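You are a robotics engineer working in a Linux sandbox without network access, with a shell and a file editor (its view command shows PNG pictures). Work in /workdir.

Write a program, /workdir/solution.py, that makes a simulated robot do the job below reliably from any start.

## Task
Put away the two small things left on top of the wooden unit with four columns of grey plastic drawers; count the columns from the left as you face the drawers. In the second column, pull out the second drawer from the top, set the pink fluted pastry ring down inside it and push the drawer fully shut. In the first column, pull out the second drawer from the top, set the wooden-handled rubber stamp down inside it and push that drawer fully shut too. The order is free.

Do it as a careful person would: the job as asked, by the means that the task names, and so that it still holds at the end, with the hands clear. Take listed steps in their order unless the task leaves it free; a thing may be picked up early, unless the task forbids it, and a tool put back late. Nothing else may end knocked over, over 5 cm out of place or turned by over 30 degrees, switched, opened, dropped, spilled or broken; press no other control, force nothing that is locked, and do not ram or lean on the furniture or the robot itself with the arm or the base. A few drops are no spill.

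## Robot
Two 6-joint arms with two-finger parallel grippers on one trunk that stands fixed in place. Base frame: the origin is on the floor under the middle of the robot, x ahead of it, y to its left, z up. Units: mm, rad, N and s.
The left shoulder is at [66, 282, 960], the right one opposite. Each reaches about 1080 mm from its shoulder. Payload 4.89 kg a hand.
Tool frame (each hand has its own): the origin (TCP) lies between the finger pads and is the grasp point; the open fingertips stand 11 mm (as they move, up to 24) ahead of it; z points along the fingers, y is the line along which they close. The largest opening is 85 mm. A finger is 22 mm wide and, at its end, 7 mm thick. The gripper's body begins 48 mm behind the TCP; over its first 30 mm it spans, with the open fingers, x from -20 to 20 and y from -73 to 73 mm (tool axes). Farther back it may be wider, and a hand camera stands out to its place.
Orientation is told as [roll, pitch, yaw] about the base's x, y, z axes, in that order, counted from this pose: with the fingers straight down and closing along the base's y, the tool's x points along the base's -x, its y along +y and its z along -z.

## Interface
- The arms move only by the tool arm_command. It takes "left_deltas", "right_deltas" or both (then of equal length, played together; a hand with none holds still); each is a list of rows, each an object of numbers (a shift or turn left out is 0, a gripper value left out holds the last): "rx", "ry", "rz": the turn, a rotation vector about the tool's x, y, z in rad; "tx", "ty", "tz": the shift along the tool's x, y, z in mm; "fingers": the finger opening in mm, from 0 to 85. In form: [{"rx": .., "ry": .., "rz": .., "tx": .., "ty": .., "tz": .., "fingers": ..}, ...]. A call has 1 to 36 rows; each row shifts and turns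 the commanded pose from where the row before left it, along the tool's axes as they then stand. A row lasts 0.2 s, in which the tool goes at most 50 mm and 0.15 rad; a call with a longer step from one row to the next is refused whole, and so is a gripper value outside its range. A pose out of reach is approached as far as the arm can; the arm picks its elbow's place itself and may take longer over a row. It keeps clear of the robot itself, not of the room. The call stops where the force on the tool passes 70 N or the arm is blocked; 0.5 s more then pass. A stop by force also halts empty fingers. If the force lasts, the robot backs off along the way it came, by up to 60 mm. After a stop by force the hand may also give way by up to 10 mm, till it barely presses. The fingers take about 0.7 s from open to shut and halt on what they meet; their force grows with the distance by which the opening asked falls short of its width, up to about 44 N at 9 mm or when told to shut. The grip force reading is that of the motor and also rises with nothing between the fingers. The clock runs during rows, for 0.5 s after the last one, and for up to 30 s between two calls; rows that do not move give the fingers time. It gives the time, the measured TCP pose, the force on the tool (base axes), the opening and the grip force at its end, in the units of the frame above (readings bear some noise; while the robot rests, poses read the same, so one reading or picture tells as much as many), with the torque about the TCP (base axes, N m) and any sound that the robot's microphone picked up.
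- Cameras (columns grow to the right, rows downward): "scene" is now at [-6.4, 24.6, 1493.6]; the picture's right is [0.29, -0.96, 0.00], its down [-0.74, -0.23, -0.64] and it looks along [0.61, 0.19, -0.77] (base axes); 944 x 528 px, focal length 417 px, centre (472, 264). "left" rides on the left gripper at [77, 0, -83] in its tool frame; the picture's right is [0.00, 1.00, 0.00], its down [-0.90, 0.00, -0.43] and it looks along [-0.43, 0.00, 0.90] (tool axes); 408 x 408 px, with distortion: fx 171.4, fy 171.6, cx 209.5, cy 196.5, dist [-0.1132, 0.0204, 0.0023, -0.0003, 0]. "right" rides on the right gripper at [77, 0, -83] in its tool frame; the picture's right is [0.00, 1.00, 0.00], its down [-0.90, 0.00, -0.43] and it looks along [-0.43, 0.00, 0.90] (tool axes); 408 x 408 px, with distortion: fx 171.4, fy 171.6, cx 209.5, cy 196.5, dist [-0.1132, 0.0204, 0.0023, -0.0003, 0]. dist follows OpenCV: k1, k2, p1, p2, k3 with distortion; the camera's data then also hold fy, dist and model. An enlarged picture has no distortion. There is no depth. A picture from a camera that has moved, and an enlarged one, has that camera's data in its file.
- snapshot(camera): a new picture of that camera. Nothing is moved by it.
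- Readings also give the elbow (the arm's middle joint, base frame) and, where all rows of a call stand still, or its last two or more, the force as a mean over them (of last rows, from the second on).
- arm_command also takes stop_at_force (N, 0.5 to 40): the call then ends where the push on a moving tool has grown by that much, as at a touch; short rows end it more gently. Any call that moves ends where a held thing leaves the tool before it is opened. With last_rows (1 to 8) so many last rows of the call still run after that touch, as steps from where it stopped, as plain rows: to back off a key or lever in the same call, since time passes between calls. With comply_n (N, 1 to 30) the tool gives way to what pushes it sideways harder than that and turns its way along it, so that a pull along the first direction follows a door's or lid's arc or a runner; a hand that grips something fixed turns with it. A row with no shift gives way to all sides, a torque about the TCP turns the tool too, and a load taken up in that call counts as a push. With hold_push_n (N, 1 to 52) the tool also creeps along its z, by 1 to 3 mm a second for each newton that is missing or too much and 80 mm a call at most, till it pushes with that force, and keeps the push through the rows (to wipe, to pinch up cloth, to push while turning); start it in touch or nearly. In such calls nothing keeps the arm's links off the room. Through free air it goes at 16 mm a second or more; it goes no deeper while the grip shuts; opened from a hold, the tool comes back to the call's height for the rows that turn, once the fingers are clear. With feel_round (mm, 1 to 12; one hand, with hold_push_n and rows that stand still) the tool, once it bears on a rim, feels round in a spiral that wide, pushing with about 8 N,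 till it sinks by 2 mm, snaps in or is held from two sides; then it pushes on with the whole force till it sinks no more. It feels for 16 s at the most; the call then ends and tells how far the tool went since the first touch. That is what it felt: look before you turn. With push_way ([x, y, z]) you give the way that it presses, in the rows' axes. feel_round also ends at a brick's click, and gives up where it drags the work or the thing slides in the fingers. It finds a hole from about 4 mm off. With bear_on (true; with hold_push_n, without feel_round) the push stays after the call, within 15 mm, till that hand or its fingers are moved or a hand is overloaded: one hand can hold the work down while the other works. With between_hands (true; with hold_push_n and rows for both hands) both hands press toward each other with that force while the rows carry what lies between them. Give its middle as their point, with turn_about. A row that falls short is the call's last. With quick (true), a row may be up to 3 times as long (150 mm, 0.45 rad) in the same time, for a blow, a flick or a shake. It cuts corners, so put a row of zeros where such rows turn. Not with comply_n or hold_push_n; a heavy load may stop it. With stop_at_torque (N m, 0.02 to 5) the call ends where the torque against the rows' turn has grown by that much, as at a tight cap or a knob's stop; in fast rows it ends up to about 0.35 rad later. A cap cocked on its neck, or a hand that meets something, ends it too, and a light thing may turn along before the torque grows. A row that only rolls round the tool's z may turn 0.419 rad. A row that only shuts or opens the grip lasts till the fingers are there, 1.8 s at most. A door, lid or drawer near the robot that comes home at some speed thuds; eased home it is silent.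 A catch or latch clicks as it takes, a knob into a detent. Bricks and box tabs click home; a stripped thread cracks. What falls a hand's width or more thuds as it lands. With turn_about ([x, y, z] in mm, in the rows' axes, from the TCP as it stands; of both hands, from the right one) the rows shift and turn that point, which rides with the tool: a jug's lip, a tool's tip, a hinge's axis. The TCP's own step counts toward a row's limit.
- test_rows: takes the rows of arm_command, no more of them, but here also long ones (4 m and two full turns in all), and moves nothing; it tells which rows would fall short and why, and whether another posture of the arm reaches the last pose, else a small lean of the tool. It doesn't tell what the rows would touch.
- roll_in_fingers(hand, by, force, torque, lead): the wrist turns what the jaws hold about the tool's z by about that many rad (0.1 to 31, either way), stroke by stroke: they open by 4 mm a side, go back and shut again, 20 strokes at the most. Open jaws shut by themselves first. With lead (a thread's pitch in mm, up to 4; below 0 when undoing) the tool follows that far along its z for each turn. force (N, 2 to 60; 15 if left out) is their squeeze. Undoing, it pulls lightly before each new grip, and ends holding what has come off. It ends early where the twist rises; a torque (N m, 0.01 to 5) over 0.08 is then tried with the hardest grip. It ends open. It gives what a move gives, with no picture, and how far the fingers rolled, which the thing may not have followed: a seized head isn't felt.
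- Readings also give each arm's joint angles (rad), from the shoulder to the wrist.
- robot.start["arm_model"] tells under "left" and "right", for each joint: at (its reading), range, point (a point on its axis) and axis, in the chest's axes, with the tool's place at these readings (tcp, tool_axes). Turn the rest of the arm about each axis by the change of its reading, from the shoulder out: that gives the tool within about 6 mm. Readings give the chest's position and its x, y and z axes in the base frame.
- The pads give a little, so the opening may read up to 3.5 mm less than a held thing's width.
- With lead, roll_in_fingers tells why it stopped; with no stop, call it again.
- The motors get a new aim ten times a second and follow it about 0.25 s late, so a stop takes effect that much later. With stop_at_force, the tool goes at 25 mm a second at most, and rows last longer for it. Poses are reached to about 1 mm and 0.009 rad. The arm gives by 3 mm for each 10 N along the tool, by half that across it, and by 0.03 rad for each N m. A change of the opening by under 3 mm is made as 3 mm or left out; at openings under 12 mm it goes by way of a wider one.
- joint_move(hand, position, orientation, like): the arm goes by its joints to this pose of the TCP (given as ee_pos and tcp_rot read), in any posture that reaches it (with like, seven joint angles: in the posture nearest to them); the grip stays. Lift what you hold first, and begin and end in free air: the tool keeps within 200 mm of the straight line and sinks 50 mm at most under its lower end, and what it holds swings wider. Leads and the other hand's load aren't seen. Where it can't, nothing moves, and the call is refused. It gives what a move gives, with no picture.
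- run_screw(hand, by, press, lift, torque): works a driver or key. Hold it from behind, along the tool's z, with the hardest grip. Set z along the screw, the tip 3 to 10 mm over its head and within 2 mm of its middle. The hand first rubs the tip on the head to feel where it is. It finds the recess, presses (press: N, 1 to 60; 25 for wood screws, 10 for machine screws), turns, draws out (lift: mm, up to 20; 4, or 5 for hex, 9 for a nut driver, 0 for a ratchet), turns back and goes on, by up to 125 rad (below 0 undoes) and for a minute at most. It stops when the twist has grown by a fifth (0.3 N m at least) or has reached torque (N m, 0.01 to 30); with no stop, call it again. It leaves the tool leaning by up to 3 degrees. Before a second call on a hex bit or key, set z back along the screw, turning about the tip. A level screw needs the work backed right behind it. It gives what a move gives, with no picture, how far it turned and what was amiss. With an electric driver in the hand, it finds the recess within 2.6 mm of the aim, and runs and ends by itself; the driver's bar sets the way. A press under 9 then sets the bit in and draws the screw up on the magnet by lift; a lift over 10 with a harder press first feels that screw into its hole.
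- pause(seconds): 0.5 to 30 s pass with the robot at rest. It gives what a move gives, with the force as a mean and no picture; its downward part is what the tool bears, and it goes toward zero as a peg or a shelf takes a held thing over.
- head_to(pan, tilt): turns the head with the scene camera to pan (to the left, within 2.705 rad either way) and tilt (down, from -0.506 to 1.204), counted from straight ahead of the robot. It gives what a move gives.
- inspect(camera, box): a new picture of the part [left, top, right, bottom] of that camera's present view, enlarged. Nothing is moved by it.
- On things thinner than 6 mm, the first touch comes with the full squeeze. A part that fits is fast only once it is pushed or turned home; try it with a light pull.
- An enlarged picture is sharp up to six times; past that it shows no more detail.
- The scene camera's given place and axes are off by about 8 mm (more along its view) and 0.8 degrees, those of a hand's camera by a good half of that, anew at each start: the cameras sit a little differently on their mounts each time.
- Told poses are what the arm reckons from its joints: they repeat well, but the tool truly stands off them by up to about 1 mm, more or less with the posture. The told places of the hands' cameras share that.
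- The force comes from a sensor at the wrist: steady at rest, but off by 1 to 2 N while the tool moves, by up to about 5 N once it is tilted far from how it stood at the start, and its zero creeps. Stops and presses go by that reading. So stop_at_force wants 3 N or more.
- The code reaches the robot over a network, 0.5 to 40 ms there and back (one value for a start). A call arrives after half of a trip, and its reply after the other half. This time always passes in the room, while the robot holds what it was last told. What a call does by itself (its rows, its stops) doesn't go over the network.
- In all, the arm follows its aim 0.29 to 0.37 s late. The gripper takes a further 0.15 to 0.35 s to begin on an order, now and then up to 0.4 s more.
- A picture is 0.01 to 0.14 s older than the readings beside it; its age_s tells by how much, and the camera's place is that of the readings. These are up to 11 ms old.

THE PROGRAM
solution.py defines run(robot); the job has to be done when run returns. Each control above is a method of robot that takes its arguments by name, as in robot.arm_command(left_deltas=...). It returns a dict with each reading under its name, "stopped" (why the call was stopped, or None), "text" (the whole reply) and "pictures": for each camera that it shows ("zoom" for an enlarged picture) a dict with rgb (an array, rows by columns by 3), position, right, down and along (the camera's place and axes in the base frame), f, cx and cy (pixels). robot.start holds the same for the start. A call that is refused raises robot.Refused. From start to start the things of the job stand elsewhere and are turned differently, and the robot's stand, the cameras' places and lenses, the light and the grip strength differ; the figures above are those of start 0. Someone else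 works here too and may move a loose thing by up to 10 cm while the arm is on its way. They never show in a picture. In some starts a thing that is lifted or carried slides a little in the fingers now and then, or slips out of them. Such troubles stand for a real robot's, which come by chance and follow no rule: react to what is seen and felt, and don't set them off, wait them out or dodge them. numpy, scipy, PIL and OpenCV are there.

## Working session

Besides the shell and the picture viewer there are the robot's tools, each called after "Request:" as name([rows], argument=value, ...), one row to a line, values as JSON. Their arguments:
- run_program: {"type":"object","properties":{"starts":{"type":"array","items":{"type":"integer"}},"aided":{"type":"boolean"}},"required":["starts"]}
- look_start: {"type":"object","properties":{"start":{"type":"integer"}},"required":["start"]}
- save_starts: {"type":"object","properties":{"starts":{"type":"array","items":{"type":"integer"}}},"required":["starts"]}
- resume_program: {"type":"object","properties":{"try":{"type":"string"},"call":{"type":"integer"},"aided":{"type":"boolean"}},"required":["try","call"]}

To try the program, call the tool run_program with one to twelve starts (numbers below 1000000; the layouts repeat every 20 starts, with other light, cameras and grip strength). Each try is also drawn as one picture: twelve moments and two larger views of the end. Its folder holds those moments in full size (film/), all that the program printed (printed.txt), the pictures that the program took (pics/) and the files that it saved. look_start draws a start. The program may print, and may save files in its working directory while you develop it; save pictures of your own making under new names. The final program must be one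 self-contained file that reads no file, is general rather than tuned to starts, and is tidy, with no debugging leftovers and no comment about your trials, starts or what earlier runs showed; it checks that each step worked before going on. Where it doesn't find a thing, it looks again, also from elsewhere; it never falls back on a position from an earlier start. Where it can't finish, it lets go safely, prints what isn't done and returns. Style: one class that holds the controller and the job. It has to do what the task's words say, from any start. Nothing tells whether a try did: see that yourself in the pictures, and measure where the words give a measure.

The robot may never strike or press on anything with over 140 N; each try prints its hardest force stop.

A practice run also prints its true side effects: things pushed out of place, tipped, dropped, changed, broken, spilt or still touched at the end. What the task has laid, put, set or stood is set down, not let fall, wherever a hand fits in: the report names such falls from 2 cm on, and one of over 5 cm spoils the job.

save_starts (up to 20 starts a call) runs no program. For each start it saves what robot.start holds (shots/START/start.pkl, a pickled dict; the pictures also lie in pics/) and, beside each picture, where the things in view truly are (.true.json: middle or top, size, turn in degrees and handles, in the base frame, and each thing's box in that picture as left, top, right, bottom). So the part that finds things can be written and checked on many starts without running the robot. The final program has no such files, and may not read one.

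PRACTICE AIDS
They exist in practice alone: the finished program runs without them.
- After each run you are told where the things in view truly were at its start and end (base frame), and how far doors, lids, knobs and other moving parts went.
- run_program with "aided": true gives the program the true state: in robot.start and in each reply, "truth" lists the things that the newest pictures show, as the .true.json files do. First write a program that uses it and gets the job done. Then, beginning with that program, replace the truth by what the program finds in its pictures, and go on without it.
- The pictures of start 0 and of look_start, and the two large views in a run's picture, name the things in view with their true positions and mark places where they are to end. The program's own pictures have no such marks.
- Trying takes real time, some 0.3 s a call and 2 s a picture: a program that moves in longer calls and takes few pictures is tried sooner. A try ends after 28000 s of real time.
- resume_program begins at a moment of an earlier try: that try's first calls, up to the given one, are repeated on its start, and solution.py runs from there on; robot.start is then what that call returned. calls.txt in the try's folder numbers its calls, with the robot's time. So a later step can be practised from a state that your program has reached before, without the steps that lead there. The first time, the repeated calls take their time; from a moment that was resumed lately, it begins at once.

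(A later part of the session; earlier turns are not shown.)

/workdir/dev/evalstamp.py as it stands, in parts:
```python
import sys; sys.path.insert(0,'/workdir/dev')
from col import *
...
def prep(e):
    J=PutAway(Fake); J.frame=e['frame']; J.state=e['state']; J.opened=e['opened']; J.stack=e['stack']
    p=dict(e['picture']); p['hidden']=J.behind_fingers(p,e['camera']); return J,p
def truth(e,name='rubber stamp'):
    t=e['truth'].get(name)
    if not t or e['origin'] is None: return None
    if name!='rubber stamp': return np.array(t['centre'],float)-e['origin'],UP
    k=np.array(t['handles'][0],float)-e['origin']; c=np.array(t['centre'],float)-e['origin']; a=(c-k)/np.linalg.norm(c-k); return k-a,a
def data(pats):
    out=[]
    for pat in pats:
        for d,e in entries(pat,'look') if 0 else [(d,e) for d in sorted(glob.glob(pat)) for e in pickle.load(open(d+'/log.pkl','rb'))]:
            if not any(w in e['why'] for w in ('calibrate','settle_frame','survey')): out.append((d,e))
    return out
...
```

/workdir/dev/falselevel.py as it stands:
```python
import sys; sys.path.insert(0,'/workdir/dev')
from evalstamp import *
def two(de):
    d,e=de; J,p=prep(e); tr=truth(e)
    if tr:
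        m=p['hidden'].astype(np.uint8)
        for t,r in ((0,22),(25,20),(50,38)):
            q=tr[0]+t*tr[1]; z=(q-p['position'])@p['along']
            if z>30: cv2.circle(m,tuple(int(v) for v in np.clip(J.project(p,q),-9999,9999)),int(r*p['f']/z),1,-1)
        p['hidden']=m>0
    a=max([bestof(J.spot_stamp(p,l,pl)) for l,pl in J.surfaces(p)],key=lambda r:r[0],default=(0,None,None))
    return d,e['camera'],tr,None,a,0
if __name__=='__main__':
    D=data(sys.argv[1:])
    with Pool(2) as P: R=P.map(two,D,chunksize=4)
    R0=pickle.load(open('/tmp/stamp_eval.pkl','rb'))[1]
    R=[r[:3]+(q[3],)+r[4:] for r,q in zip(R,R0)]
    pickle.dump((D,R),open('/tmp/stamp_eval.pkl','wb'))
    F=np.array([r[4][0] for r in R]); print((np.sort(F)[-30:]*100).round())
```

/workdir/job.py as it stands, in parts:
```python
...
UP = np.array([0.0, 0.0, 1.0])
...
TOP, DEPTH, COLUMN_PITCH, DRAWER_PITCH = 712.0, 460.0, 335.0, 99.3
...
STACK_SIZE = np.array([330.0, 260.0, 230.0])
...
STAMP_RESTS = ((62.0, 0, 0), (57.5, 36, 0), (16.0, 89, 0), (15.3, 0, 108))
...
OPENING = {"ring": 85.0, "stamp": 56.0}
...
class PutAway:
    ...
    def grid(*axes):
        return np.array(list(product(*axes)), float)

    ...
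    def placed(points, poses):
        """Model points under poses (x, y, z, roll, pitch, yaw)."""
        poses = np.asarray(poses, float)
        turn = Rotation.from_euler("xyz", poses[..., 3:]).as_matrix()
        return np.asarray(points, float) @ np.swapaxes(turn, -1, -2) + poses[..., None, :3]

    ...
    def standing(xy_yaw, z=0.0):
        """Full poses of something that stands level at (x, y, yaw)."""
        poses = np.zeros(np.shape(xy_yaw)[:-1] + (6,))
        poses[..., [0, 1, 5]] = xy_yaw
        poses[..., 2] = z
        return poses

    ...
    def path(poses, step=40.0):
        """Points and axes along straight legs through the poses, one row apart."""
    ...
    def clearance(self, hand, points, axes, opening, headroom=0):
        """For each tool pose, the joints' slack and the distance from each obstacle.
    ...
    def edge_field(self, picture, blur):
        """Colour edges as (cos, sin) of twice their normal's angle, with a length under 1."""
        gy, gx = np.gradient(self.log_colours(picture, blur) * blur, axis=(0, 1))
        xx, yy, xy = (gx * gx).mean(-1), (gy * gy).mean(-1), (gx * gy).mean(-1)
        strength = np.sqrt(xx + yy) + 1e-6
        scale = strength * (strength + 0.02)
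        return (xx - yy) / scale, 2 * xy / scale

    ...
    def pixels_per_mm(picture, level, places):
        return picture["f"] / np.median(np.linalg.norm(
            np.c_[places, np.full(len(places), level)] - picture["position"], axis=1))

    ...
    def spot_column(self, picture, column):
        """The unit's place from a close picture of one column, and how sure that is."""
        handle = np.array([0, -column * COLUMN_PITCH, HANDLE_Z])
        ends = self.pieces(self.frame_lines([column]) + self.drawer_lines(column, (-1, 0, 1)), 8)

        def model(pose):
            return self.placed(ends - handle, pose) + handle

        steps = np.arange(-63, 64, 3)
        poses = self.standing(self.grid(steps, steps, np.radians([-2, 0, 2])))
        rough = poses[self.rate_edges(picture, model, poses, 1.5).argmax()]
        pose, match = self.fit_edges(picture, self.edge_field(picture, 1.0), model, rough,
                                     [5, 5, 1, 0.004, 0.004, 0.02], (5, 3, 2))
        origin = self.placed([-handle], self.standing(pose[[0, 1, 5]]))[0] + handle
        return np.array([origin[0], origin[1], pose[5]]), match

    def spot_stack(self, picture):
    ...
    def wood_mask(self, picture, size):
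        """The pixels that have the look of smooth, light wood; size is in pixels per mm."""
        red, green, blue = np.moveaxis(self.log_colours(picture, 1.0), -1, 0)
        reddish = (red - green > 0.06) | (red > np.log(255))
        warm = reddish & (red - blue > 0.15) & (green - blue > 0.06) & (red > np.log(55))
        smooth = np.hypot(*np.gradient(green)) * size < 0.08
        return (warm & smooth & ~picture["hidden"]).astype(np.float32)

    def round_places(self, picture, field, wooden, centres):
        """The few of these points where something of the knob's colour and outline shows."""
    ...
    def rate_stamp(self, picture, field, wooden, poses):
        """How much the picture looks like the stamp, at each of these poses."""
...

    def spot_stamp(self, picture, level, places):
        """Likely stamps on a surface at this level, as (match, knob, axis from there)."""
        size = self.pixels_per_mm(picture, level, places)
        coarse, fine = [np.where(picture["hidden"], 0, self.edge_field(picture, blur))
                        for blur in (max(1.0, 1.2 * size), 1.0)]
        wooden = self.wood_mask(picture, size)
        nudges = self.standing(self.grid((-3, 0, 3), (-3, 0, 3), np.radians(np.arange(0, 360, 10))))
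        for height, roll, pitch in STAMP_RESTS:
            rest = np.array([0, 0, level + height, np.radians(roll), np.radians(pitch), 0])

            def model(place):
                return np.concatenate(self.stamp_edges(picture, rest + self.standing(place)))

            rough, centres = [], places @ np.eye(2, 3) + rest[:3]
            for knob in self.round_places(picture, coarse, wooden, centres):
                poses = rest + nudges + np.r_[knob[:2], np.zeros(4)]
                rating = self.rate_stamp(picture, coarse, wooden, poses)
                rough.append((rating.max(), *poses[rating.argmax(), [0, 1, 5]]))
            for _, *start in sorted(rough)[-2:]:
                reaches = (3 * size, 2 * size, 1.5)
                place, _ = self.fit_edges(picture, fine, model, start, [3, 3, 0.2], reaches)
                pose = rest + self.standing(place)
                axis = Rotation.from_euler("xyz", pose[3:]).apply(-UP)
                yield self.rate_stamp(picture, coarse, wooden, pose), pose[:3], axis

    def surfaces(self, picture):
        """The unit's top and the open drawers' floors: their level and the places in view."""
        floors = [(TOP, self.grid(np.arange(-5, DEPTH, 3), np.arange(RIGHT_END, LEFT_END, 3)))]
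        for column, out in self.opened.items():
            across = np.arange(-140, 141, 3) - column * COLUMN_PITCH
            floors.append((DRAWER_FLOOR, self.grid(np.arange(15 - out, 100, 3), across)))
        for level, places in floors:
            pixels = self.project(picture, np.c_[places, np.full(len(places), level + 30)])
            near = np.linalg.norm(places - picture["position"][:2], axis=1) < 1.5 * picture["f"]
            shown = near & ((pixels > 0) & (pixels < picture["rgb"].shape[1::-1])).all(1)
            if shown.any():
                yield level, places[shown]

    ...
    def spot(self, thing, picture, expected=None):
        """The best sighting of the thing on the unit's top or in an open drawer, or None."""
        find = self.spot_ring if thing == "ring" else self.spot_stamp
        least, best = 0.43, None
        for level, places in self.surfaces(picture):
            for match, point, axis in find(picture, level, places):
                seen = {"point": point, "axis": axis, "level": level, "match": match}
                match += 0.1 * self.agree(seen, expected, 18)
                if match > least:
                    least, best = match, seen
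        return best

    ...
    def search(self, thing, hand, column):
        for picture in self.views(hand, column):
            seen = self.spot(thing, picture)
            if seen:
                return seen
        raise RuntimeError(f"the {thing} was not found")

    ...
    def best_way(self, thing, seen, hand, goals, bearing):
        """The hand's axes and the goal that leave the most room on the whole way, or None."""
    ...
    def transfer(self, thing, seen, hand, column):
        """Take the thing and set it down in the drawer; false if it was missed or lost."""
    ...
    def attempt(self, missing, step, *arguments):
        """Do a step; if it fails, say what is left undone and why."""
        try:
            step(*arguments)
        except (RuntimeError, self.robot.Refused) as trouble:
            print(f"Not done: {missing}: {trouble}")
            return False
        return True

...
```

View /tmp/o.png

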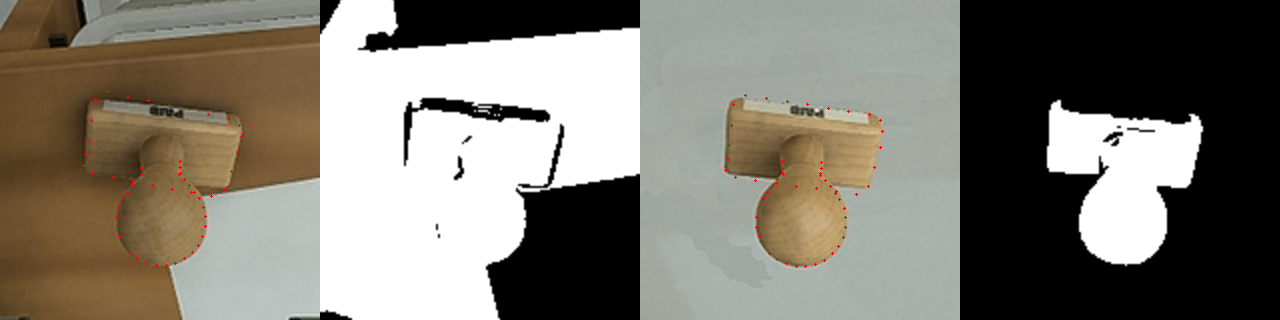

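```bash
cd /workdir; export OMP_NUM_THREADS=1; cp job.py dev/job_v5.py; python - <<'EOF'
s=open('job.py').read()
a=s.index("    def spot_stamp(self, picture, level, places):"); b=s.index("    def surfaces(self, picture):")
s=s[:a]+'''    def spot_stamp(self, picture, level, places):
        """Likely stamps on a surface at this level, as (match, knob, axis from there)."""
        size = self.pixels_per_mm(picture, level, places)
        field = np.where(picture["hidden"], 0, self.edge_field(picture, max(1.0, 1.2 * size)))
        wooden = self.wood_mask(picture, size)

        def best_near(pose, shifts, turns):
            poses = pose + self.standing(self.grid(shifts, shifts, np.radians(turns)))
            rating = self.rate_stamp(picture, field, wooden, poses)
            return rating.max(), poses[rating.argmax()]

        for height, roll, pitch in STAMP_RESTS:
            centres = np.c_[places, np.full(len(places), level + height)]
            rough = [best_near(np.r_[knob, np.radians([roll, pitch, 0])], (-3, 0, 3), range(0, 360, 10))
                     for knob in self.round_places(picture, field, wooden, centres)]
            for _, pose in sorted(rough, key=lambda found: found[0])[-2:]:
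                match, pose = best_near(pose, np.linspace(-2.4, 2.4, 7), range(-10, 11, 2))
                yield match, pose[:3], Rotation.from_euler("xyz", pose[3:]).apply(-UP)

'''+s[b:]
open('job.py','w').write(s)
EOF
time python dev/evalstamp.py 'runs/007*' 'runs/008*' 'runs/010*' 2>&1 | tail -40; python dev/falselevel.py 'runs/007*' 'runs/008*' 'runs/010*'
```

```text
229
true 158 [20. 26. 33. 40. 47. 48. 49. 49. 49. 51. 51. 51. 51. 52. 53. 53. 53. 53. 54. 54. 54. 54. 54. 54. 54.] median 0.6214074601959811
false 229 [38. 38. 38. 38. 38. 38. 39. 39. 39. 39. 40. 40. 41. 41. 41. 41. 43. 43. 43. 44. 44. 44. 46. 47. 48.] 0.3220130893670949
time 1.2506559884183792
74 008_start24 left T 0.40 err 8.0 ang 7 F 0.00 [ -47.3 -103.7  508. ]
119 008_start37 left T 0.61 err 5.4 ang 0 F 0.34 [153. -16. 774.]
173 010_start22 left T 0.20 err 5.3 ang 1 F 0.30 [-52.1  64.2 506.7]
217 010_start26 right T 0.26 err 60.4 ang 89 F 0.28 [  60. -129.  774.]
[35. 35. 35. 36. 36. 36. 36. 36. 36. 36. 36. 36. 37. 37. 37. 37. 37. 37. 37. 38. 38. 38. 38. 38. 38. 38. 38. 39. 41. 41.]
real	2m26.590s
user	4m42.935s
sys	0m2.536s
```

```bash
cd /workdir; export OMP_NUM_THREADS=1; python - <<'EOF'
s=open('job.py').read()
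def rep(a,b):
    global s
    assert s.count(a)==1,(s.count(a),a)
    s=s.replace(a,b)
rep('''            rough = [best_near(np.r_[knob, np.radians([roll, pitch, 0])], (-3, 0, 3), range(0, 360, 10))
''','''            tilt = np.radians([roll, pitch, 0])
            rough = [best_near(np.r_[knob, tilt], (-3, 0, 3), range(0, 360, 10))
''')
rep("least, best = 0.43, None","least, best = 0.44, None")
rep('''        origin = self.placed([-handle], self.standing(pose[[0, 1, 5]]))[0] + handle
        return np.array([origin[0], origin[1], pose[5]]), match
''','''        yaw = pose[5] / 2  # every camera sits a little askew, so the earlier look counts as much
        origin = self.placed([-handle], self.standing([pose[0], pose[1], yaw]))[0] + handle
        return np.array([origin[0], origin[1], yaw]), match
''')
open('job.py','w').write(s)
EOF
cat > dev/respot.py <<'EOF'
import sys; sys.path.insert(0,'/workdir/dev')
from evalstamp import *
def f(de):
    d,e=de; J,p=prep(e); r=J.spot('stamp',p); return d[5:],e['camera'][0],r and (r['point'].round().tolist(),round(float(r['match']),2))
D=data(sys.argv[1:])
with Pool(2) as P: R=P.map(f,D,chunksize=4)
last=None
for d,c,r in R:
    if d!=last: print('\n'+d,end=' '); last=d
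    print(c,r and '%s|%s'%(str([int(x) for x in r[0]]).replace(' ',''),r[1]),end='; ')
EOF
python dev/respot.py 'runs/011*'
```

```text
011_start60 s None; r None; r None; s [50,22,774]|0.72; l [52,25,774]|0.7; l [-69,1,554]|0.73; 
011_start61 s None; r None; r None; s [47,-57,774]|0.66; l [45,-57,774]|0.64; l [-70,-2,554]|0.71; 
011_start62 s None; r None; r None; s [227,-110,774]|0.58; l [229,-108,774]|0.58; l [-69,0,554]|0.66; 
011_start63 s None; r None; r None; s [141,-109,774]|0.59; l [143,-108,774]|0.56; l [-71,1,554]|0.7; 
011_start64 s None; r None; r None; s [62,-55,774]|0.63; l [62,-57,774]|0.65; l [-69,-1,554]|0.66; 
011_start65 s None; r None; r None; s [243,-129,774]|0.55; l [243,-128,774]|0.6; l [-71,-3,554]|0.7; 
011_start66 s None; r None; r None; s [61,-123,774]|0.49; l [61,-130,774]|0.58; l [-69,0,554]|0.66; 
011_start67 s None; r None; r None; s [73,-120,774]|0.56; l [75,-119,774]|0.55; l [58,-122,774]|0.53; l [58,-123,774]|0.56; l [-71,1,554]|0.68; 
011_start68 s None; r None; r None; s [26,-152,774]|0.65; l [27,-151,774]|0.69; l [-69,0,554]|0.73; 
011_start69 s None; r None; r None; s [40,9,774]|0.63; l [38,7,774]|0.67; l [-69,0,554]|0.67; 
011_start70 s None; r None; r None; s [35,-106,774]|0.67; l [36,-105,774]|0.54; l [-72,0,554]|0.54; 
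011_start71 s None; r None; r None; s [63,-128,774]|0.58; l [67,-127,774]|0.61; l [-88,2,554]|0.68; 
```

```bash
cd /workdir; cat > dev/inject2.py <<'EOF'

class Inject(Dev):
    """stale sightings: as if the thing had been moved after the look"""
    def __init__(self, robot):
        super().__init__(robot); self.done=set()
        t=self.truth.get('rubber stamp'); o=self.origin()
        self.rel=np.array(t['centre'])-o
        self.rng=np.random.default_rng(int(abs(self.rel).sum()))
        self.fetch=self.rel[0]>240
    def stow(self,thing,seen,hand,column):
        if self.fetch:
            if thing=='stamp':
                print('INJ carry to the back')
                self.plan=lambda th,s,h,c,b: self.best_way(th,s,h,[(313,-130,TOP)],b)
                self.transfer(thing,seen,hand,column); del self.plan
                seen=self.search(thing,hand,column)
        else:
            while True:
                a=self.rng.uniform(0,6.28); p=seen['point']+np.r_[np.cos(a),np.sin(a),0]*self.rng.uniform(60,100)
                loc=Rotation.from_euler('z',-self.stack[2]).apply(np.r_[p[:2]-self.stack[:2],0])[:2]
                if p[0]>25 and p[1]<140 and np.linalg.norm(np.maximum(abs(loc)-STACK_SIZE[:2]/2,0))>40: break
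            print('INJ stale',p.round()); seen=dict(seen,point=p)
        return super().stow(thing,seen,hand,column)
    def close_in(self,thing,seen,hand,column):
        axes,route=super().close_in(thing,seen,hand,column)
        if thing not in self.done and not self.fetch:
            self.done.add(thing)
            while True:
                a=self.rng.uniform(0,6.28); d=np.r_[np.cos(a),np.sin(a),0]*self.rng.uniform(15,60)
                if self.clearance(hand,route[0]+d,axes,OPENING[thing]).min()>0: break
            print('INJ late',d.round()); route=route.copy(); route[:2]+=d
        return axes,route
Dev=Inject
EOF
cat job.py dev/wrap.py dev/inject2.py > solution.py; python -c "import solution"
```

```text
(no output)
```

Request:
run_program(starts=[25,27,28,29,33,35], aided=true)

```text
start 25: the program ran to its end; ended at 229 s after 113 calls; force stops 0; side effects: none; picture: runs/012_start25/film.png
truly, at the start (base frame, mm): second column fifth drawer middle [980.0, -57.0, 508.0], slid to 0.0 (shut 0.0, open 320.0); fluted pastry cutter middle [820.0, -290.0, 727.0], turned 0.0 degrees; first column fifth drawer middle [980.0, 278.0, 508.0], slid to 0.0 (shut 0.0, open 320.0); rubber stamp middle [1014.0, 146.0, 751.0], turned 171.0 degrees; letter tray middle [973.0, -85.0, 919.0], turned -82.0 degrees; letter tray middle [973.0, -86.0, 873.0], turned -82.0 degrees; letter tray middle [973.0, -85.0, 827.0], turned -82.0 degrees; letter tray middle [973.0, -86.0, 781.0], turned -82.0 degrees; drawing paper sheet middle [973.0, 281.0, 712.0], its own corners [[823.0, 366.0, 712.0], [844.0, 167.0, 712.0], [1123.0, 196.0, 712.0], [1102.0, 395.0, 712.0]], 100% lying open; letter tray middle [973.0, -85.0, 735.0], turned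 -82.0 degrees; drawing paper sheet middle [973.0, -479.0, 712.0], its own corners [[841.0, -322.0, 712.0], [825.0, -622.0, 712.0], [1105.0, -636.0, 712.0], [1121.0, -337.0, 713.0]], 100% lying open; first column top drawer middle [980.0, 278.0, 607.0], slid to 0.0 (shut 0.0, open 320.0); second column top drawer middle [980.0, -57.0, 607.0], slid to 0.0 (shut 0.0, open 320.0); third column top drawer middle [980.0, -392.0, 607.0], slid to 0.0 (shut 0.0, open 320.0)
truly, at the end (base frame, mm): second column fifth drawer middle [980.0, -57.0, 508.0], slid to -0.0 (shut 0.0, open 320.0); first column fifth drawer middle [980.0, 278.0, 508.0], slid to -0.0 (shut 0.0, open 320.0); rubber stamp middle [940.0, 278.0, 531.0], turned 177.0 degrees; first column fifth drawer top [988.0, 278.0, 492.0], turned -90.0 degrees
truly, parts that move: second column fifth drawer slides from 0 (shut) to 320 (open) mm: 0 at the start, 0 to 236.5 on the way, -0 at the end; first column fifth drawer slides from 0 (shut) to 320 (open) mm: 0 at the start, 0 to 237.9 on the way, -0 at the end; first column top drawer slides from 0 (shut) to 320 (open) mm: 0 at the start, 0 to 0 on the way, 0 at the end; second column top drawer slides from 0 (shut) to 320 (open) mm: 0 at the start, 0 to 0 on the way, 0 at the end; third column top drawer slides from 0 (shut) to 320 (open) mm: 0 at the start, 0 to 0 on the way, 0 at the end; second column fourth drawer slides from 0 (shut) to 320 (open) mm: 0 at the start, 0 to 0 on the way, 0 at the end; second column third drawer slides from 0 (shut) to 320 (open) mm: 0 at the start, 0 to 0 on the way, 0 at the end; third column fifth drawer slides from 0 (shut) to 320 (open) mm: 0 at the start, 0 to 0 on the way, 0 at the end

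start 27: the program ran to its end; ended at 200 s after 106 calls; force stops 0; side effects: none; picture: runs/012_start27/film.png
truly, at the start (base frame, mm): second column fifth drawer middle [1030.0, -57.0, 508.0], slid to 0.0 (shut 0.0, open 320.0); fluted pastry cutter middle [870.0, -290.0, 727.0], turned 0.0 degrees; first column fifth drawer middle [1030.0, 278.0, 508.0], slid to 0.0 (shut 0.0, open 320.0); rubber stamp middle [895.0, 160.0, 751.0], turned 149.0 degrees; drawing paper sheet middle [1023.0, 281.0, 712.0], its own corners [[873.0, 366.0, 712.0], [894.0, 167.0, 712.0], [1173.0, 196.0, 712.0], [1152.0, 395.0, 712.0]], 100% lying open
truly, at the end (base frame, mm): second column fifth drawer middle [1030.0, -57.0, 508.0], slid to -0.0 (shut 0.0, open 320.0); fluted pastry cutter middle [988.0, -61.0, 507.0], turned 1.0 degrees; first column fifth drawer middle [1030.0, 278.0, 508.0], slid to -0.0 (shut 0.0, open 320.0); rubber stamp middle [969.0, 278.0, 531.0], turned 148.0 degrees
truly, parts that move: second column fifth drawer slides from 0 (shut) to 320 (open) mm: 0 at the start, 0 to 238 on the way, -0 at the end; first column fifth drawer slides from 0 (shut) to 320 (open) mm: 0 at the start, 0 to 236.4 on the way, -0 at the end; second column top drawer slides from 0 (shut) to 320 (open) mm: 0 at the start, 0 to 0 on the way, 0 at the end; second column fourth drawer slides from 0 (shut) to 320 (open) mm: 0 at the start, 0 to 0 on the way, 0 at the end; second column third drawer slides from 0 (shut) to 320 (open) mm: 0 at the start, 0 to 0 on the way, 0 at the end; third column fifth drawer slides from 0 (shut) to 320 (open) mm: 0 at the start, 0 to 0 on the way, 0 at the end; third column top drawer slides from 0 (shut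) to 320 (open) mm: 0 at the start, 0 to 0 on the way, 0 at the end; first column top drawer slides from 0 (shut) to 320 (open) mm: 0 at the start, 0 to 0 on the way, 0 at the end

start 28: the program ran to its end; ended at 208 s after 105 calls; force stops 0; side effects: none; picture: runs/012_start28/film.png
truly, at the start (base frame, mm): second column fifth drawer middle [980.0, -107.0, 508.0], slid to 0.0 (shut 0.0, open 320.0); fluted pastry cutter middle [820.0, -340.0, 727.0], turned 0.0 degrees; first column fifth drawer middle [980.0, 228.0, 508.0], slid to 0.0 (shut 0.0, open 320.0); rubber stamp middle [797.0, 79.0, 751.0], turned -7.0 degrees; letter tray middle [973.0, -135.0, 919.0], turned -82.0 degrees; letter tray middle [973.0, -136.0, 873.0], turned -82.0 degrees; letter tray middle [973.0, -135.0, 827.0], turned -82.0 degrees; letter tray middle [973.0, -136.0, 781.0], turned -82.0 degrees; letter tray middle [973.0, -135.0, 735.0], turned -82.0 degrees
truly, at the end (base frame, mm): second column fifth drawer middle [980.0, -107.0, 508.0], slid to -0.0 (shut 0.0, open 320.0); fluted pastry cutter middle [936.0, -106.0, 507.0], turned 0.0 degrees; first column fifth drawer middle [980.0, 228.0, 508.0], slid to -0.0 (shut 0.0, open 320.0); rubber stamp middle [939.0, 227.0, 531.0], turned -6.0 degrees
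truly, parts that move: second column fifth drawer slides from 0 (shut) to 320 (open) mm: 0 at the start, 0 to 236.4 on the way, -0 at the end; first column fifth drawer slides from 0 (shut) to 320 (open) mm: 0 at the start, 0 to 236.9 on the way, -0 at the end; second column top drawer slides from 0 (shut) to 320 (open) mm: 0 at the start, 0 to 0 on the way, 0 at the end; second column fourth drawer slides from 0 (shut) to 320 (open) mm: 0 at the start, 0 to 0 on the way, 0 at the end; first column top drawer slides from 0 (shut) to 320 (open) mm: 0 at the start, 0 to 0 on the way, 0 at the end; second column third drawer slides from 0 (shut) to 320 (open) mm: 0 at the start, 0 to 0 on the way, 0 at the end; third column fifth drawer slides from 0 (shut) to 320 (open) mm: 0 at the start, 0 to 0 on the way, 0 at the end; third column top drawer slides from 0 (shut) to 320 (open) mm: 0 at the start, 0 to 0 on the way, 0 at the end

start 29: the program ran to its end; ended at 194 s after 101 calls; force stops 0; side effects: none; picture: runs/012_start29/film.png
truly, at the start (base frame, mm): second column fifth drawer middle [930.0, 43.0, 508.0], slid to 0.0 (shut 0.0, open 320.0); fluted pastry cutter middle [770.0, -190.0, 727.0], turned 0.0 degrees; first column fifth drawer middle [930.0, 378.0, 508.0], slid to 0.0 (shut 0.0, open 320.0); rubber stamp middle [759.0, 386.0, 751.0], turned -41.0 degrees; letter tray middle [923.0, 15.0, 919.0], turned -82.0 degrees; letter tray middle [923.0, 14.0, 873.0], turned -82.0 degrees; letter tray middle [923.0, 15.0, 827.0], turned -82.0 degrees; letter tray middle [923.0, 14.0, 781.0], turned -82.0 degrees; letter tray middle [923.0, 15.0, 735.0], turned -82.0 degrees; drawing paper sheet middle [923.0, -379.0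, 712.0], its own corners [[791.0, -222.0, 712.0], [775.0, -522.0, 712.0], [1055.0, -536.0, 712.0], [1071.0, -237.0, 713.0]], 100% lying open; second column top drawer middle [930.0, 43.0, 607.0], slid to 0.0 (shut 0.0, open 320.0)
truly, at the end (base frame, mm): second column fifth drawer middle [930.0, 43.0, 508.0], slid to -0.0 (shut 0.0, open 320.0); fluted pastry cutter middle [900.0, 49.0, 507.0], turned 0.0 degrees; first column fifth drawer middle [930.0, 378.0, 508.0], slid to -0.0 (shut 0.0, open 320.0); rubber stamp middle [890.0, 380.0, 531.0], turned -42.0 degrees
truly, parts that move: second column fifth drawer slides from 0 (shut) to 320 (open) mm: 0 at the start, 0 to 237.2 on the way, -0 at the end; first column fifth drawer slides from 0 (shut) to 320 (open) mm: 0 at the start, 0 to 238.6 on the way, -0 at the end; second column top drawer slides from 0 (shut) to 320 (open) mm: 0 at the start, 0 to 0 on the way, 0 at the end; second column fourth drawer slides from 0 (shut) to 320 (open) mm: 0 at the start, 0 to 0 on the way, 0 at the end; second column third drawer slides from 0 (shut) to 320 (open) mm: 0 at the start, 0 to 0 on the way, 0 at the end; third column fifth drawer slides from 0 (shut) to 320 (open) mm: 0 at the start, 0 to 0 on the way, 0 at the end; third column top drawer slides from 0 (shut) to 320 (open) mm: 0 at the start, 0 to 0 on the way, 0 at the end; first column top drawer slides from 0 (shut) to 320 (open) mm: 0 at the start, 0 to 0 on the way, 0 at the end

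start 33: the program ran to its end; ended at 211 s after 108 calls; force stops 0; side effects: none; picture: runs/012_start33/film.png
truly, at the start (base frame, mm): second column fifth drawer middle [1030.0, -7.0, 508.0], slid to 0.0 (shut 0.0, open 320.0); fluted pastry cutter middle [870.0, -240.0, 727.0], turned 0.0 degrees; first column fifth drawer middle [1030.0, 328.0, 508.0], slid to 0.0 (shut 0.0, open 320.0); rubber stamp middle [879.0, 218.0, 751.0], turned 24.0 degrees
truly, at the end (base frame, mm): second column fifth drawer middle [1030.0, -7.0, 508.0], slid to -0.0 (shut 0.0, open 320.0); fluted pastry cutter middle [986.0, -7.0, 507.0], turned 1.0 degrees; first column fifth drawer middle [1030.0, 328.0, 508.0], slid to -0.0 (shut 0.0, open 320.0); rubber stamp middle [987.0, 327.0, 531.0], turned 24.0 degrees
truly, parts that move: second column fifth drawer slides from 0 (shut) to 320 (open) mm: 0 at the start, 0 to 236.5 on the way, -0 at the end; first column fifth drawer slides from 0 (shut) to 320 (open) mm: 0 at the start, 0 to 237.5 on the way, -0 at the end; second column top drawer slides from 0 (shut) to 320 (open) mm: 0 at the start, 0 to 0 on the way, 0 at the end; second column fourth drawer slides from 0 (shut) to 320 (open) mm: 0 at the start, 0 to 0 on the way, 0 at the end; second column third drawer slides from 0 (shut) to 320 (open) mm: 0 at the start, 0 to 0 on the way, 0 at the end; third column fifth drawer slides from 0 (shut) to 320 (open) mm: 0 at the start, 0 to 0 on the way, 0 at the end; first column top drawer slides from 0 (shut) to 320 (open) mm: 0 at the start, 0 to 0 on the way, 0 at the end; third column top drawer slides from 0 (shut) to 320 (open) mm: 0 at the start, 0 to 0 on the way, 0 at the end

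start 35: the program ran to its end; ended at 219 s after 111 calls; force stops 0; side effects: none; picture: runs/012_start35/film.png
truly, at the start (base frame, mm): second column fifth drawer middle [1030.0, 43.0, 508.0], slid to 0.0 (shut 0.0, open 320.0); fluted pastry cutter middle [870.0, -190.0, 727.0], turned 0.0 degrees; first column fifth drawer middle [1030.0, 378.0, 508.0], slid to 0.0 (shut 0.0, open 320.0); rubber stamp middle [926.0, 263.0, 751.0], turned 179.0 degrees; letter tray middle [1023.0, 15.0, 919.0], turned -82.0 degrees; letter tray middle [1023.0, 14.0, 873.0], turned -82.0 degrees; letter tray middle [1023.0, 15.0, 827.0], turned -82.0 degrees
truly, at the end (base frame, mm): second column fifth drawer middle [1030.0, 43.0, 508.0], slid to -0.0 (shut 0.0, open 320.0); fluted pastry cutter middle [988.0, 45.0, 507.0], turned 0.0 degrees; first column fifth drawer middle [1030.0, 378.0, 508.0], slid to -0.0 (shut 0.0, open 320.0); rubber stamp middle [985.0, 380.0, 531.0], turned -173.0 degrees
truly, parts that move: second column fifth drawer slides from 0 (shut) to 320 (open) mm: 0 at the start, 0 to 236.6 on the way, -0 at the end; first column fifth drawer slides from 0 (shut) to 320 (open) mm: 0 at the start, 0 to 237 on the way, -0 at the end; second column top drawer slides from 0 (shut) to 320 (open) mm: 0 at the start, 0 to 0 on the way, 0 at the end; second column fourth drawer slides from 0 (shut) to 320 (open) mm: 0 at the start, 0 to 0 on the way, 0 at the end; second column third drawer slides from 0 (shut) to 320 (open) mm: 0 at the start, 0 to 0 on the way, 0 at the end; first column top drawer slides from 0 (shut) to 320 (open) mm: 0 at the start, 0 to 0 on the way, 0 at the end; third column fifth drawer slides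 from 0 (shut) to 320 (open) mm: 0 at the start, 0 to 0 on the way, 0 at the end; third column top drawer slides from 0 (shut) to 320 (open) mm: 0 at the start, 0 to 0 on the way, 0 at the end
```

```bash
cd /workdir; python dev/brief.py 'runs/012*'
```

```text
012_start25 unit0.71 st[207,-366,97] cal[2, 1, -4] r(49,-570,727|0.86) col(0.0°|0.57) p0.7 r(52,-568,727|0.83) touch z523 r(-69,-335,507|0.81) p-0.3 cal[-1, 3, 5] s(243,-135,774|0.57) col(-0.0°|0.62) p1.6 !!INJ carry to the back s(236,-130,774|0.60) touch z775 s(320,-134,774|0.58) s(323,-132,774|0.57) touch z777 s(195,-129,774|0.62) s(197,-129,774|0.61) touch z558 s(-69,0,554|0.61) p0.1
012_start27 unit0.70 st[209,-365,96] cal[0, 2, 2] r(49,-570,727|0.86) col(0.1°|0.58) p-1.6 !!INJ stale [ 130. -601.  727.] r(50,-568,727|0.78) r(48,-568,727|0.87) !!INJ late [-39.  27.   0.] touch z752 r(50,-566,727|0.77) r(50,-566,727|0.84) touch z524 r(-70,-338,507|0.73) p-0.1 cal[-2, 0, 4] s(73,-121,774|0.57) col(-0.0°|0.62) p0.2 !!INJ stale [ 149. -133.  774.] s(74,-117,774|0.56) s(74,-119,774|0.60) !!INJ late [ 1. 39.  0.] touch z800 s(76,-123,774|0.59) s(76,-123,774|0.65) touch z557 s(-88,-1,554|0.73) p0.1
012_start28 unit0.55 st[208,-360,98] cal[-2, 2, 0] r(54,-570,727|0.80) col(0.5°|0.52) p-0.7 !!INJ stale [  85. -625.  727.] r(48,-570,727|0.87) r(47,-569,727|0.87) !!INJ late [-7. 22.  0.] touch z748 r(48,-571,727|0.87) r(48,-571,727|0.86) touch z523 r(-70,-334,507|0.77) p-0.0 cal[-1, 3, -4] s(28,-144,774|0.63) col(0.2°|0.65) p-0.3 !!INJ stale [ 69. -88. 774.] s(26,-149,774|0.61) s(25,-149,774|0.63) !!INJ late [ 20. -49.   0.] touch z818 s(25,-149,774|0.60) s(25,-149,774|0.66) touch z558 s(-69,-0,554|0.76) p-0.0
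012_start29 unit0.67 st[209,-364,97] cal[-10, 4, 11] r(50,-570,727|0.92) col(-0.4°|0.59) p1.0 !!INJ stale [  43. -503.  727.] r(52,-567,727|0.84) r(52,-568,727|0.84) !!INJ late [-14.  -7.   0.] touch z523 r(-55,-329,507|0.78) p-0.3 cal[-1, 4, 9] s(37,6,774|0.62) col(-0.3°|0.67) p-1.0 !!INJ stale [ 68.  66. 774.] s(39,6,774|0.72) s(38,6,774|0.67) !!INJ late [-17.  31.   0.] touch z801 s(38,7,774|0.68) s(38,7,774|0.66) touch z558 s(-69,-1,554|0.67) p0.1
012_start33 unit0.67 st[207,-366,97] cal[5, 0, -1] r(49,-570,727|0.85) col(-0.4°|0.63) p0.3 !!INJ stale [  56. -666.  727.] r(52,-569,727|0.87) r(52,-568,727|0.86) !!INJ late [ 1. 44.  0.] touch z750 r(52,-569,727|0.88) r(52,-569,727|0.88) touch z522 r(-70,-336,507|0.82) p-0.1 cal[6, 3, -5] s(59,-112,774|0.60) col(-0.2°|0.66) p1.6 !!INJ stale [  29. -173.  774.] s(59,-111,774|0.52) s(59,-110,774|0.53) !!INJ late [-24.  27.   0.] s(59,-110,774|0.55) s(59,-111,774|0.54) touch z559 s(-70,-2,554|0.67) p0.1
012_start35 unit0.69 st[210,-365,97] cal[0, 4, -2] r(49,-570,727|0.89) col(0.4°|0.54) p0.2 !!INJ stale [  63. -660.  727.] r(48,-570,727|0.81) r(48,-570,727|0.83) !!INJ late [-10. -51.   0.] touch z751 r(49,-570,727|0.75) r(49,-569,727|0.81) touch z523 r(-68,-333,507|0.74) p0.0 cal[4, -6, -9] s(105,-117,774|0.64) col(0.3°|0.63) p2.7 !!INJ stale [ 28. -59. 774.] s:None s(103,-117,774|0.61) s(107,-115,774|0.55) !!INJ late [-18.  -7.   0.] s(120,-107,774|0.61) s(120,-110,774|0.54) touch z558 s(-71,3,554|0.62) p-0.3
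```

```bash
cd /workdir; sed -i 's/except (RuntimeError, self.robot.Refused) as trouble:/except (RuntimeError, ValueError, self.robot.Refused) as trouble:/' job.py; awk 'length>100 {print FNR": "$0}' job.py; wc -l job.py; grep -n '#' job.py | grep -v -- '-----'; sed -n '600,900p' job.py
```

```text
917 job.py
18:# The unit and its drawers.
24:# The two things. The stamp's origin is the middle of its knob; each way in which it can come to
25:# rest is given as the knob's height, a roll and a pitch.
43:        self.frame = (np.eye(3), np.zeros(3))        # the unit's axes and origin, for the arms
44:        self.head_frame = (np.eye(3), np.zeros(3))   # the same as the head camera sees them
46:        self.overview = None                         # the head camera's whole picture
47:        self.stack = None                            # (x, y, yaw) of the letter trays
48:        self.opened = {}                             # column: how far its drawer is out
218:        boxes = [(robot, (-120, -560, 740), (170, 560, 797)),                  # mounting plate
219:                 (unit, (-2000, -2000, -100), (2000, 2000, 0)),                # floor
220:                 (unit, (DEPTH + 20, -2000, 0), (DEPTH + 200, 2000, 2500)),    # wall
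221:                 (unit, (30, LEFT_END + 20, 0), (DEPTH + 100, 1000, 1060)),    # drying rack
477:        yaw = pose[5] / 2  # every camera sits a little askew, so the earlier look counts as much
                     for knob in self.round_places(picture, field, wooden, centres)]
            for _, pose in sorted(rough, key=lambda found: found[0])[-2:]:
                match, pose = best_near(pose, np.linspace(-2.4, 2.4, 7), range(-10, 11, 2))
                yield match, pose[:3], Rotation.from_euler("xyz", pose[3:]).apply(-UP)

    def surfaces(self, picture):
        """The unit's top and the open drawers' floors: their level and the places in view."""
        floors = [(TOP, self.grid(np.arange(-5, DEPTH, 3), np.arange(RIGHT_END, LEFT_END, 3)))]
        for column, out in self.opened.items():
            across = np.arange(-140, 141, 3) - column * COLUMN_PITCH
            floors.append((DRAWER_FLOOR, self.grid(np.arange(15 - out, 100, 3), across)))
        for level, places in floors:
            pixels = self.project(picture, np.c_[places, np.full(len(places), level + 30)])
            near = np.linalg.norm(places - picture["position"][:2], axis=1) < 1.5 * picture["f"]
            shown = near & ((pixels > 0) & (pixels < picture["rgb"].shape[1::-1])).all(1)
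            if shown.any():
                yield level, places[shown]

    @staticmethod
    def agree(one, other, within=12):
        return bool(one and other and np.linalg.norm(one["point"] - other["point"]) < within
                    and abs(one["axis"] @ other["axis"]) > 0.93)

    def spot(self, thing, picture, expected=None):
        """The best sighting of the thing on the unit's top or in an open drawer, or None."""
        find = self.spot_ring if thing == "ring" else self.spot_stamp
        least, best = 0.44, None
        for level, places in self.surfaces(picture):
            for match, point, axis in find(picture, level, places):
                seen = {"point": point, "axis": axis, "level": level, "match": match}
                match += 0.1 * self.agree(seen, expected, 18)
                if match > least:
                    least, best = match, seen
        return best

    def survey(self):
        """Find the unit and the letter trays with the head camera, both arms out of its way."""
        for hand in SIDE:
            point, axes = self.pose(hand)
            self.go(hand, (np.minimum(point, [480, np.inf, np.inf]), axes), self.rest_pose(hand))
        height, width = self.robot.start["pictures"]["scene"]["rgb"].shape[:2]
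        for pan, tilt in ((0.0, 0.8), (0.25, 0.7), (-0.25, 0.9)):
            self.state = self.robot.head_to(pan=pan, tilt=tilt)
            pose, match = self.spot_unit(self.look("scene", (0, 0, width, height)))
            if match > 0.3:
                break
        else:
            raise RuntimeError("the drawer unit was not found")
        self.head_frame = self.shifted(self.head_frame, pose)
        self.frame = self.shifted(self.frame, self.standing(pose[[0, 1, 5]]))
        self.overview = self.look("scene", (0, 0, width, height))
        self.stack = self.spot_stack(self.overview)

    def views(self, hand, column):
        """Pictures of the top and of the open drawer: the head camera's first, then the hand's."""
        self.travel(hand, self.rest_pose(hand))
        middle = -column * COLUMN_PITCH
        strips = sorted(np.arange(-20, RIGHT_END, -480), key=lambda y: abs(y - middle))
        regions = [self.grid([-10, DEPTH], [y - 260, y + 260], [TOP, TOP + 80]) for y in strips]
        drawer = self.grid([-300, 20], [middle - 170, middle + 170], [DRAWER_FLOOR, RIM_Z])
        limit = self.overview["rgb"].shape[1::-1]
        for region in (regions[0], drawer, *regions[1:]):
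            pixels = np.clip(self.project(self.overview, region), 0, limit)
            if np.ptp(pixels, axis=0).min() > 20:
                yield self.look("scene", [*pixels.min(0), *pixels.max(0)])
        for x, y, z, lean in ((-90, 0, 700, 5), (-60, 0, 900, 20),
                              (-90, -220, 900, 20), (-90, 120, 980, 30)):
            pose = (np.array([x, middle + y, z], float), self.facing(lean))
            if self.clearance(hand, *pose, self.width(hand)).min() > 5:
                self.travel(hand, pose)
                yield self.look_ahead(hand, 140, lower=-30)

    def search(self, thing, hand, column):
        for picture in self.views(hand, column):
            seen = self.spot(thing, picture)
            if seen:
                return seen
        raise RuntimeError(f"the {thing} was not found")

    # ------------------------------------------------------------------ the drawers

    def pushing_pose(self, column, out):
        """The shut fingertips on the handle of a drawer that is this far out."""
        axes = self.facing(np.interp(out, [80, 160], [38, 14]))
        corner = np.array([HANDLE_X - out, -column * COLUMN_PITCH, HANDLE_Z])
        return corner - axes @ [-11, 0, 24], axes

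    def press_home(self, hand, column):
        """Ease the drawer onto its stop; returns how far out it was felt to halt, or None."""
        stopped = self.drive(hand, self.pushing_pose(column, -15), step=3, stop_at_force=10)
        out = self.pushing_pose(column, 0)[0][0] - self.pose(hand)[0][0]
        self.back_off(hand, 60)
        return out if stopped else None

    def settle_frame(self, hand, column):
        """Make the unit's place exact with a close look at the column and a touch of the handle."""
        y = -column * COLUMN_PITCH
        for point in ((-120, y, 680), (-140, y - 30 * SIDE[hand], 720), (-110, y, 700)):
            self.grip(hand, 48)
            self.travel(hand, (np.array(point, float), self.facing(45)))
            place, match = self.spot_column(self.look_ahead(hand, 150, lower=-20), column)
            if match < 0.35:
                continue
            self.frame = self.shifted(self.frame, self.standing(place))
            self.grip(hand, 0)
            self.travel(hand, self.pushing_pose(column, 20))
            out = self.press_home(hand, column)
            if out is not None and out < 12:
                self.frame = self.shifted(self.frame, self.standing([-out, 0, 0]))
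                return
        raise RuntimeError("its drawer was not made out from close by")

    def pull(self, hand, column, out, widths):
        """Close the fingers on the drawer's front and draw it out that far."""
        if not widths[0] < self.grip(hand, 0) < widths[1]:
            return False
        start, axes = self.pose(hand)
        before = self.opened.get(column, 0)
        stopped = self.drive(hand, (start - [out - before, 0, 0], axes), step=15)
        self.opened[column] = before + start[0] - self.pose(hand)[0][0]
        return not stopped and widths[0] < self.width(hand) < widths[1]

    def open_drawer(self, hand, column):
        """Pinch handle and rim for the first part of the way, then hold the front from above."""
        y = -column * COLUMN_PITCH
        flat, steep = self.facing(62, 90 * SIDE[hand]), self.facing(10, 90 * SIDE[hand])
        pinch, hold = np.array([-9, y, 553.0]), np.array([4.5, y, 556.0])
        for out in range(240, 150, -10):
            pulling = self.clearance(hand, hold - [out, 0, 0], steep, 56)
            pushing = self.clearance(hand, *self.pushing_pose(column, out + 25), 0)
            if min(pulling.min(), pushing.min()) >= 5:
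                break
        self.grip(hand, 48)
        self.travel(hand, (pinch - 60 * flat[:, 2], flat))
        self.go(hand, (pinch - 25 * flat[:, 2], flat))
        self.drive(hand, (pinch, flat), step=5, stop_at_force=8)
        done = self.pull(hand, column, 90, (29, 38))
        self.grip(hand, 56 if done else 48)
        if done:
            self.go(hand, (hold - [self.opened[column], 0, 0], steep))
            done = self.pull(hand, column, out, (12, 26))
            self.grip(hand, 56)
        self.back_off(hand, 70)
        if not done:
            self.shut_drawer(hand, column)
        return done

    def shut_drawer(self, hand, column):
        """Push the drawer with the fingertips until it meets its stop; true if that is at home."""
        out = self.opened.setdefault(column, 0)
        self.grip(hand, 0)
        point, axes = self.pushing_pose(column, out + 25)
        self.travel(hand, (point + 70 * UP, axes))
        if self.drive(hand, (point, axes), step=10, stop_at_force=10):
            self.back_off(hand, 60)
            self.opened[column] += 30
            return False
        self.drive(hand, *[self.pushing_pose(column, o) for o in (160, 80, 25) if o < out], step=12)
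        left = self.press_home(hand, column)
        if left is not None and left < 2.5:
            del self.opened[column]
            return True
        self.opened[column] = out if left is None else left
        return False

    # ------------------------------------------------------------------ the things

    @staticmethod
    def route(seen, goal, axes):
        """Tool points from taking the thing to setting it down, never over the room's floor."""
        along = axes[..., 2]
        point, level = seen["point"], seen["level"]
        drop = 24 * abs(along[..., 2]) + 11 * abs(axes[..., 2, 0]) + 5
        depth = np.maximum(4, (level + drop - point[2]) / abs(along[..., 2]))
        x, y, floor = goal
        way = [point[:2], (x, y)]
        if level > floor:
            edge = min(point[0], 20)
            way[1:1] = [(edge, point[1]), (edge, np.clip(point[1], y - 90, y + 90))]
        places = [point, *[(*xy, point[2] + LIFT) for xy in way], (x, y, point[2] - level + floor)]
        return np.array(places) - (depth[..., None] * along)[..., None, :]

    def best_way(self, thing, seen, hand, goals, bearing):
        """The hand's axes and the goal that leave the most room on the whole way, or None."""
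        upright = abs(seen["axis"][2]) > 0.9
        spins = (0, -25, 25) if thing == "stamp" and upright else (0,)
        lean, spin, heading = self.grid(np.arange(-35, 56, 10), spins, np.arange(-135, 136, 10)).T
        axes = self.facing(lean, spin, heading)
        awkward = 0.3 * ((lean - 15) / 30) ** 2 + 0.3 * ((heading - bearing) / 90) ** 2
        awkward += 0.2 * abs(spin) / 25
        if not upright:
            awkward += 30 * (axes[:, :, 1] @ seen["axis"]) ** 2
        least, best = 100, None
        for goal in goals:
            stops = self.route(seen, goal, axes)
            clear = HOVER * axes[:, None, :, 2]
            stops = np.concatenate([stops[:, :1] - clear, stops, stops[:, -1:] - clear], 1)
            between = [stops[:, :-1] + share * np.diff(stops, axis=1) for share in (0.33, 0.67)]
            points = np.concatenate([stops, *between], 1)
            room = self.clearance(hand, points, axes[:, None], OPENING[thing]).min(1)
            cost = awkward + np.exp(-np.maximum(room, -50) / 10).sum(1) + 100 * (room.min(1) < -2)
            if cost.min() < least:
                least, best = cost.min(), (axes[cost.argmin()], goal)
        return best

    def plan(self, thing, seen, hand, column, bearing):
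        """A way into the drawer or, for a thing too far back for that, to the front of the top."""
        goals = [(x, -column * COLUMN_PITCH, DRAWER_FLOOR) for x in (-110, -90, -70)]
        plan = self.best_way(thing, seen, hand, goals, bearing)
        x, y, _ = seen["point"]
        if not plan and x > 180:
            plan = self.best_way(thing, seen, hand, [(x - 120, y, TOP)], bearing)
        return plan

    def close_in(self, thing, seen, hand, column):
        """Bring the hand over the thing until a look from there finds it in place."""
        bearings = [0, 70, -70]
        for _ in range(9):
            plan, now = self.plan(thing, seen, hand, column, bearings[0]), None
            if plan:
                axes, goal = plan
                self.travel(hand, (self.route(seen, goal, axes)[0] - HOVER * axes[:, 2], axes))
                now = self.spot(thing, self.look_ahead(hand, 110, lower=-20), seen)
                if self.agree(now, seen):
                    return axes, self.route(now, goal, axes)
            if not now:
                now = self.search(thing, hand, column)
                if not plan and self.agree(now, seen):
                    raise RuntimeError(f"the {hand} hand cannot get at it")
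                bearings.append(bearings.pop(0))
            seen = now
        raise RuntimeError("it was not found where it had been seen")

    def holds(self, hand):
        return self.width(hand) > 8 and self.state[f"{hand}_finger_force"] > 8

    def set_down(self, hand, height):
        """Lower the hand till the thing touches, as it should with the TCP at this height."""
        for _ in range(3):
            point, axes = self.pose(hand)
            self.drive(hand, (np.r_[point[:2], height - 15], axes), step=4, stop_at_force=4)
            reached = self.pose(hand)[0][2]
            if not self.holds(hand):
                return False
            if reached < height + 3 or reached > point[2] - 3:
                break
        return reached < height + 30

    def transfer(self, thing, seen, hand, column):
        """Take the thing and set it down in the drawer; false if it was missed or lost."""
        self.grip(hand, OPENING[thing])
        axes, route = self.close_in(thing, seen, hand, column)
        self.go(hand, (route[0] - 50 * axes[:, 2], axes), step=20)
        done = False
        if not self.drive(hand, (route[0], axes), step=5, stop_at_force=5):
            if abs(self.grip(hand, 0) - GRIP_WIDTH[thing]) < 4.5:
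                way = [*route[1:-1], route[-1] + LIFT * UP]
                self.drive(hand, *[(point, axes) for point in way], step=20)
                done = self.holds(hand) and self.set_down(hand, route[-1][2])
            self.grip(hand, OPENING[thing])
        self.back_off(hand, HOVER)
        return done

    # ------------------------------------------------------------------ the job

    def stow(self, thing, seen, hand, column):
        """Go on until the thing has been set down and is seen to be in the open drawer."""
        for _ in range(8):
            done = self.transfer(thing, seen, hand, column)
            seen = (self.spot(thing, self.look_ahead(hand, 110, lower=-20))
                    or self.search(thing, hand, column))
            if done and seen["level"] == DRAWER_FLOOR:
                return
        raise RuntimeError("it could not be set down in its drawer")

    def put_away(self, thing, hand, column):
        self.calibrate(hand)
        seen = self.search(thing, hand, column)
        self.settle_frame(hand, column)
        if not any(self.open_drawer(hand, column) for _ in range(3)):
            raise RuntimeError("its drawer did not open")
        self.stow(thing, seen, hand, column)

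    def leave_drawer(self, hand, column):
        if column in self.opened and not any(self.shut_drawer(hand, column) for _ in range(3)):
            raise RuntimeError("it did not come home")

    def withdraw(self, hand):
        self.travel(hand, self.rest_pose(hand))

    def let_go(self, thing, hand):
        """Set down the thing if the hand still has it, and open the fingers."""
        if self.holds(hand):
            self.set_down(hand, DRAWER_FLOOR + 25)
        if self.width(hand) > 5:
            self.grip(hand, max(self.width(hand), OPENING[thing]))

    def attempt(self, missing, step, *arguments):
        """Do a step; if it fails, say what is left undone and why."""
        try:
            step(*arguments)
```

```bash
cd /workdir; sed -i 's/"""Take the thing and set it down in the drawer; false if it was missed or lost."""/"""Take the thing and set it down at its goal; false if it was missed or lost."""/' job.py; cp job.py solution.py; cp job.py dev/job_v6.py; python -c "import solution"; grep -nE "open\(|pickle|truth|print" solution.py; md5sum solution.py
```

```text
902:            print(f"Not done: {missing}: {trouble}")
da3dbaa73d4d055aea7562222465d513  solution.py
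```

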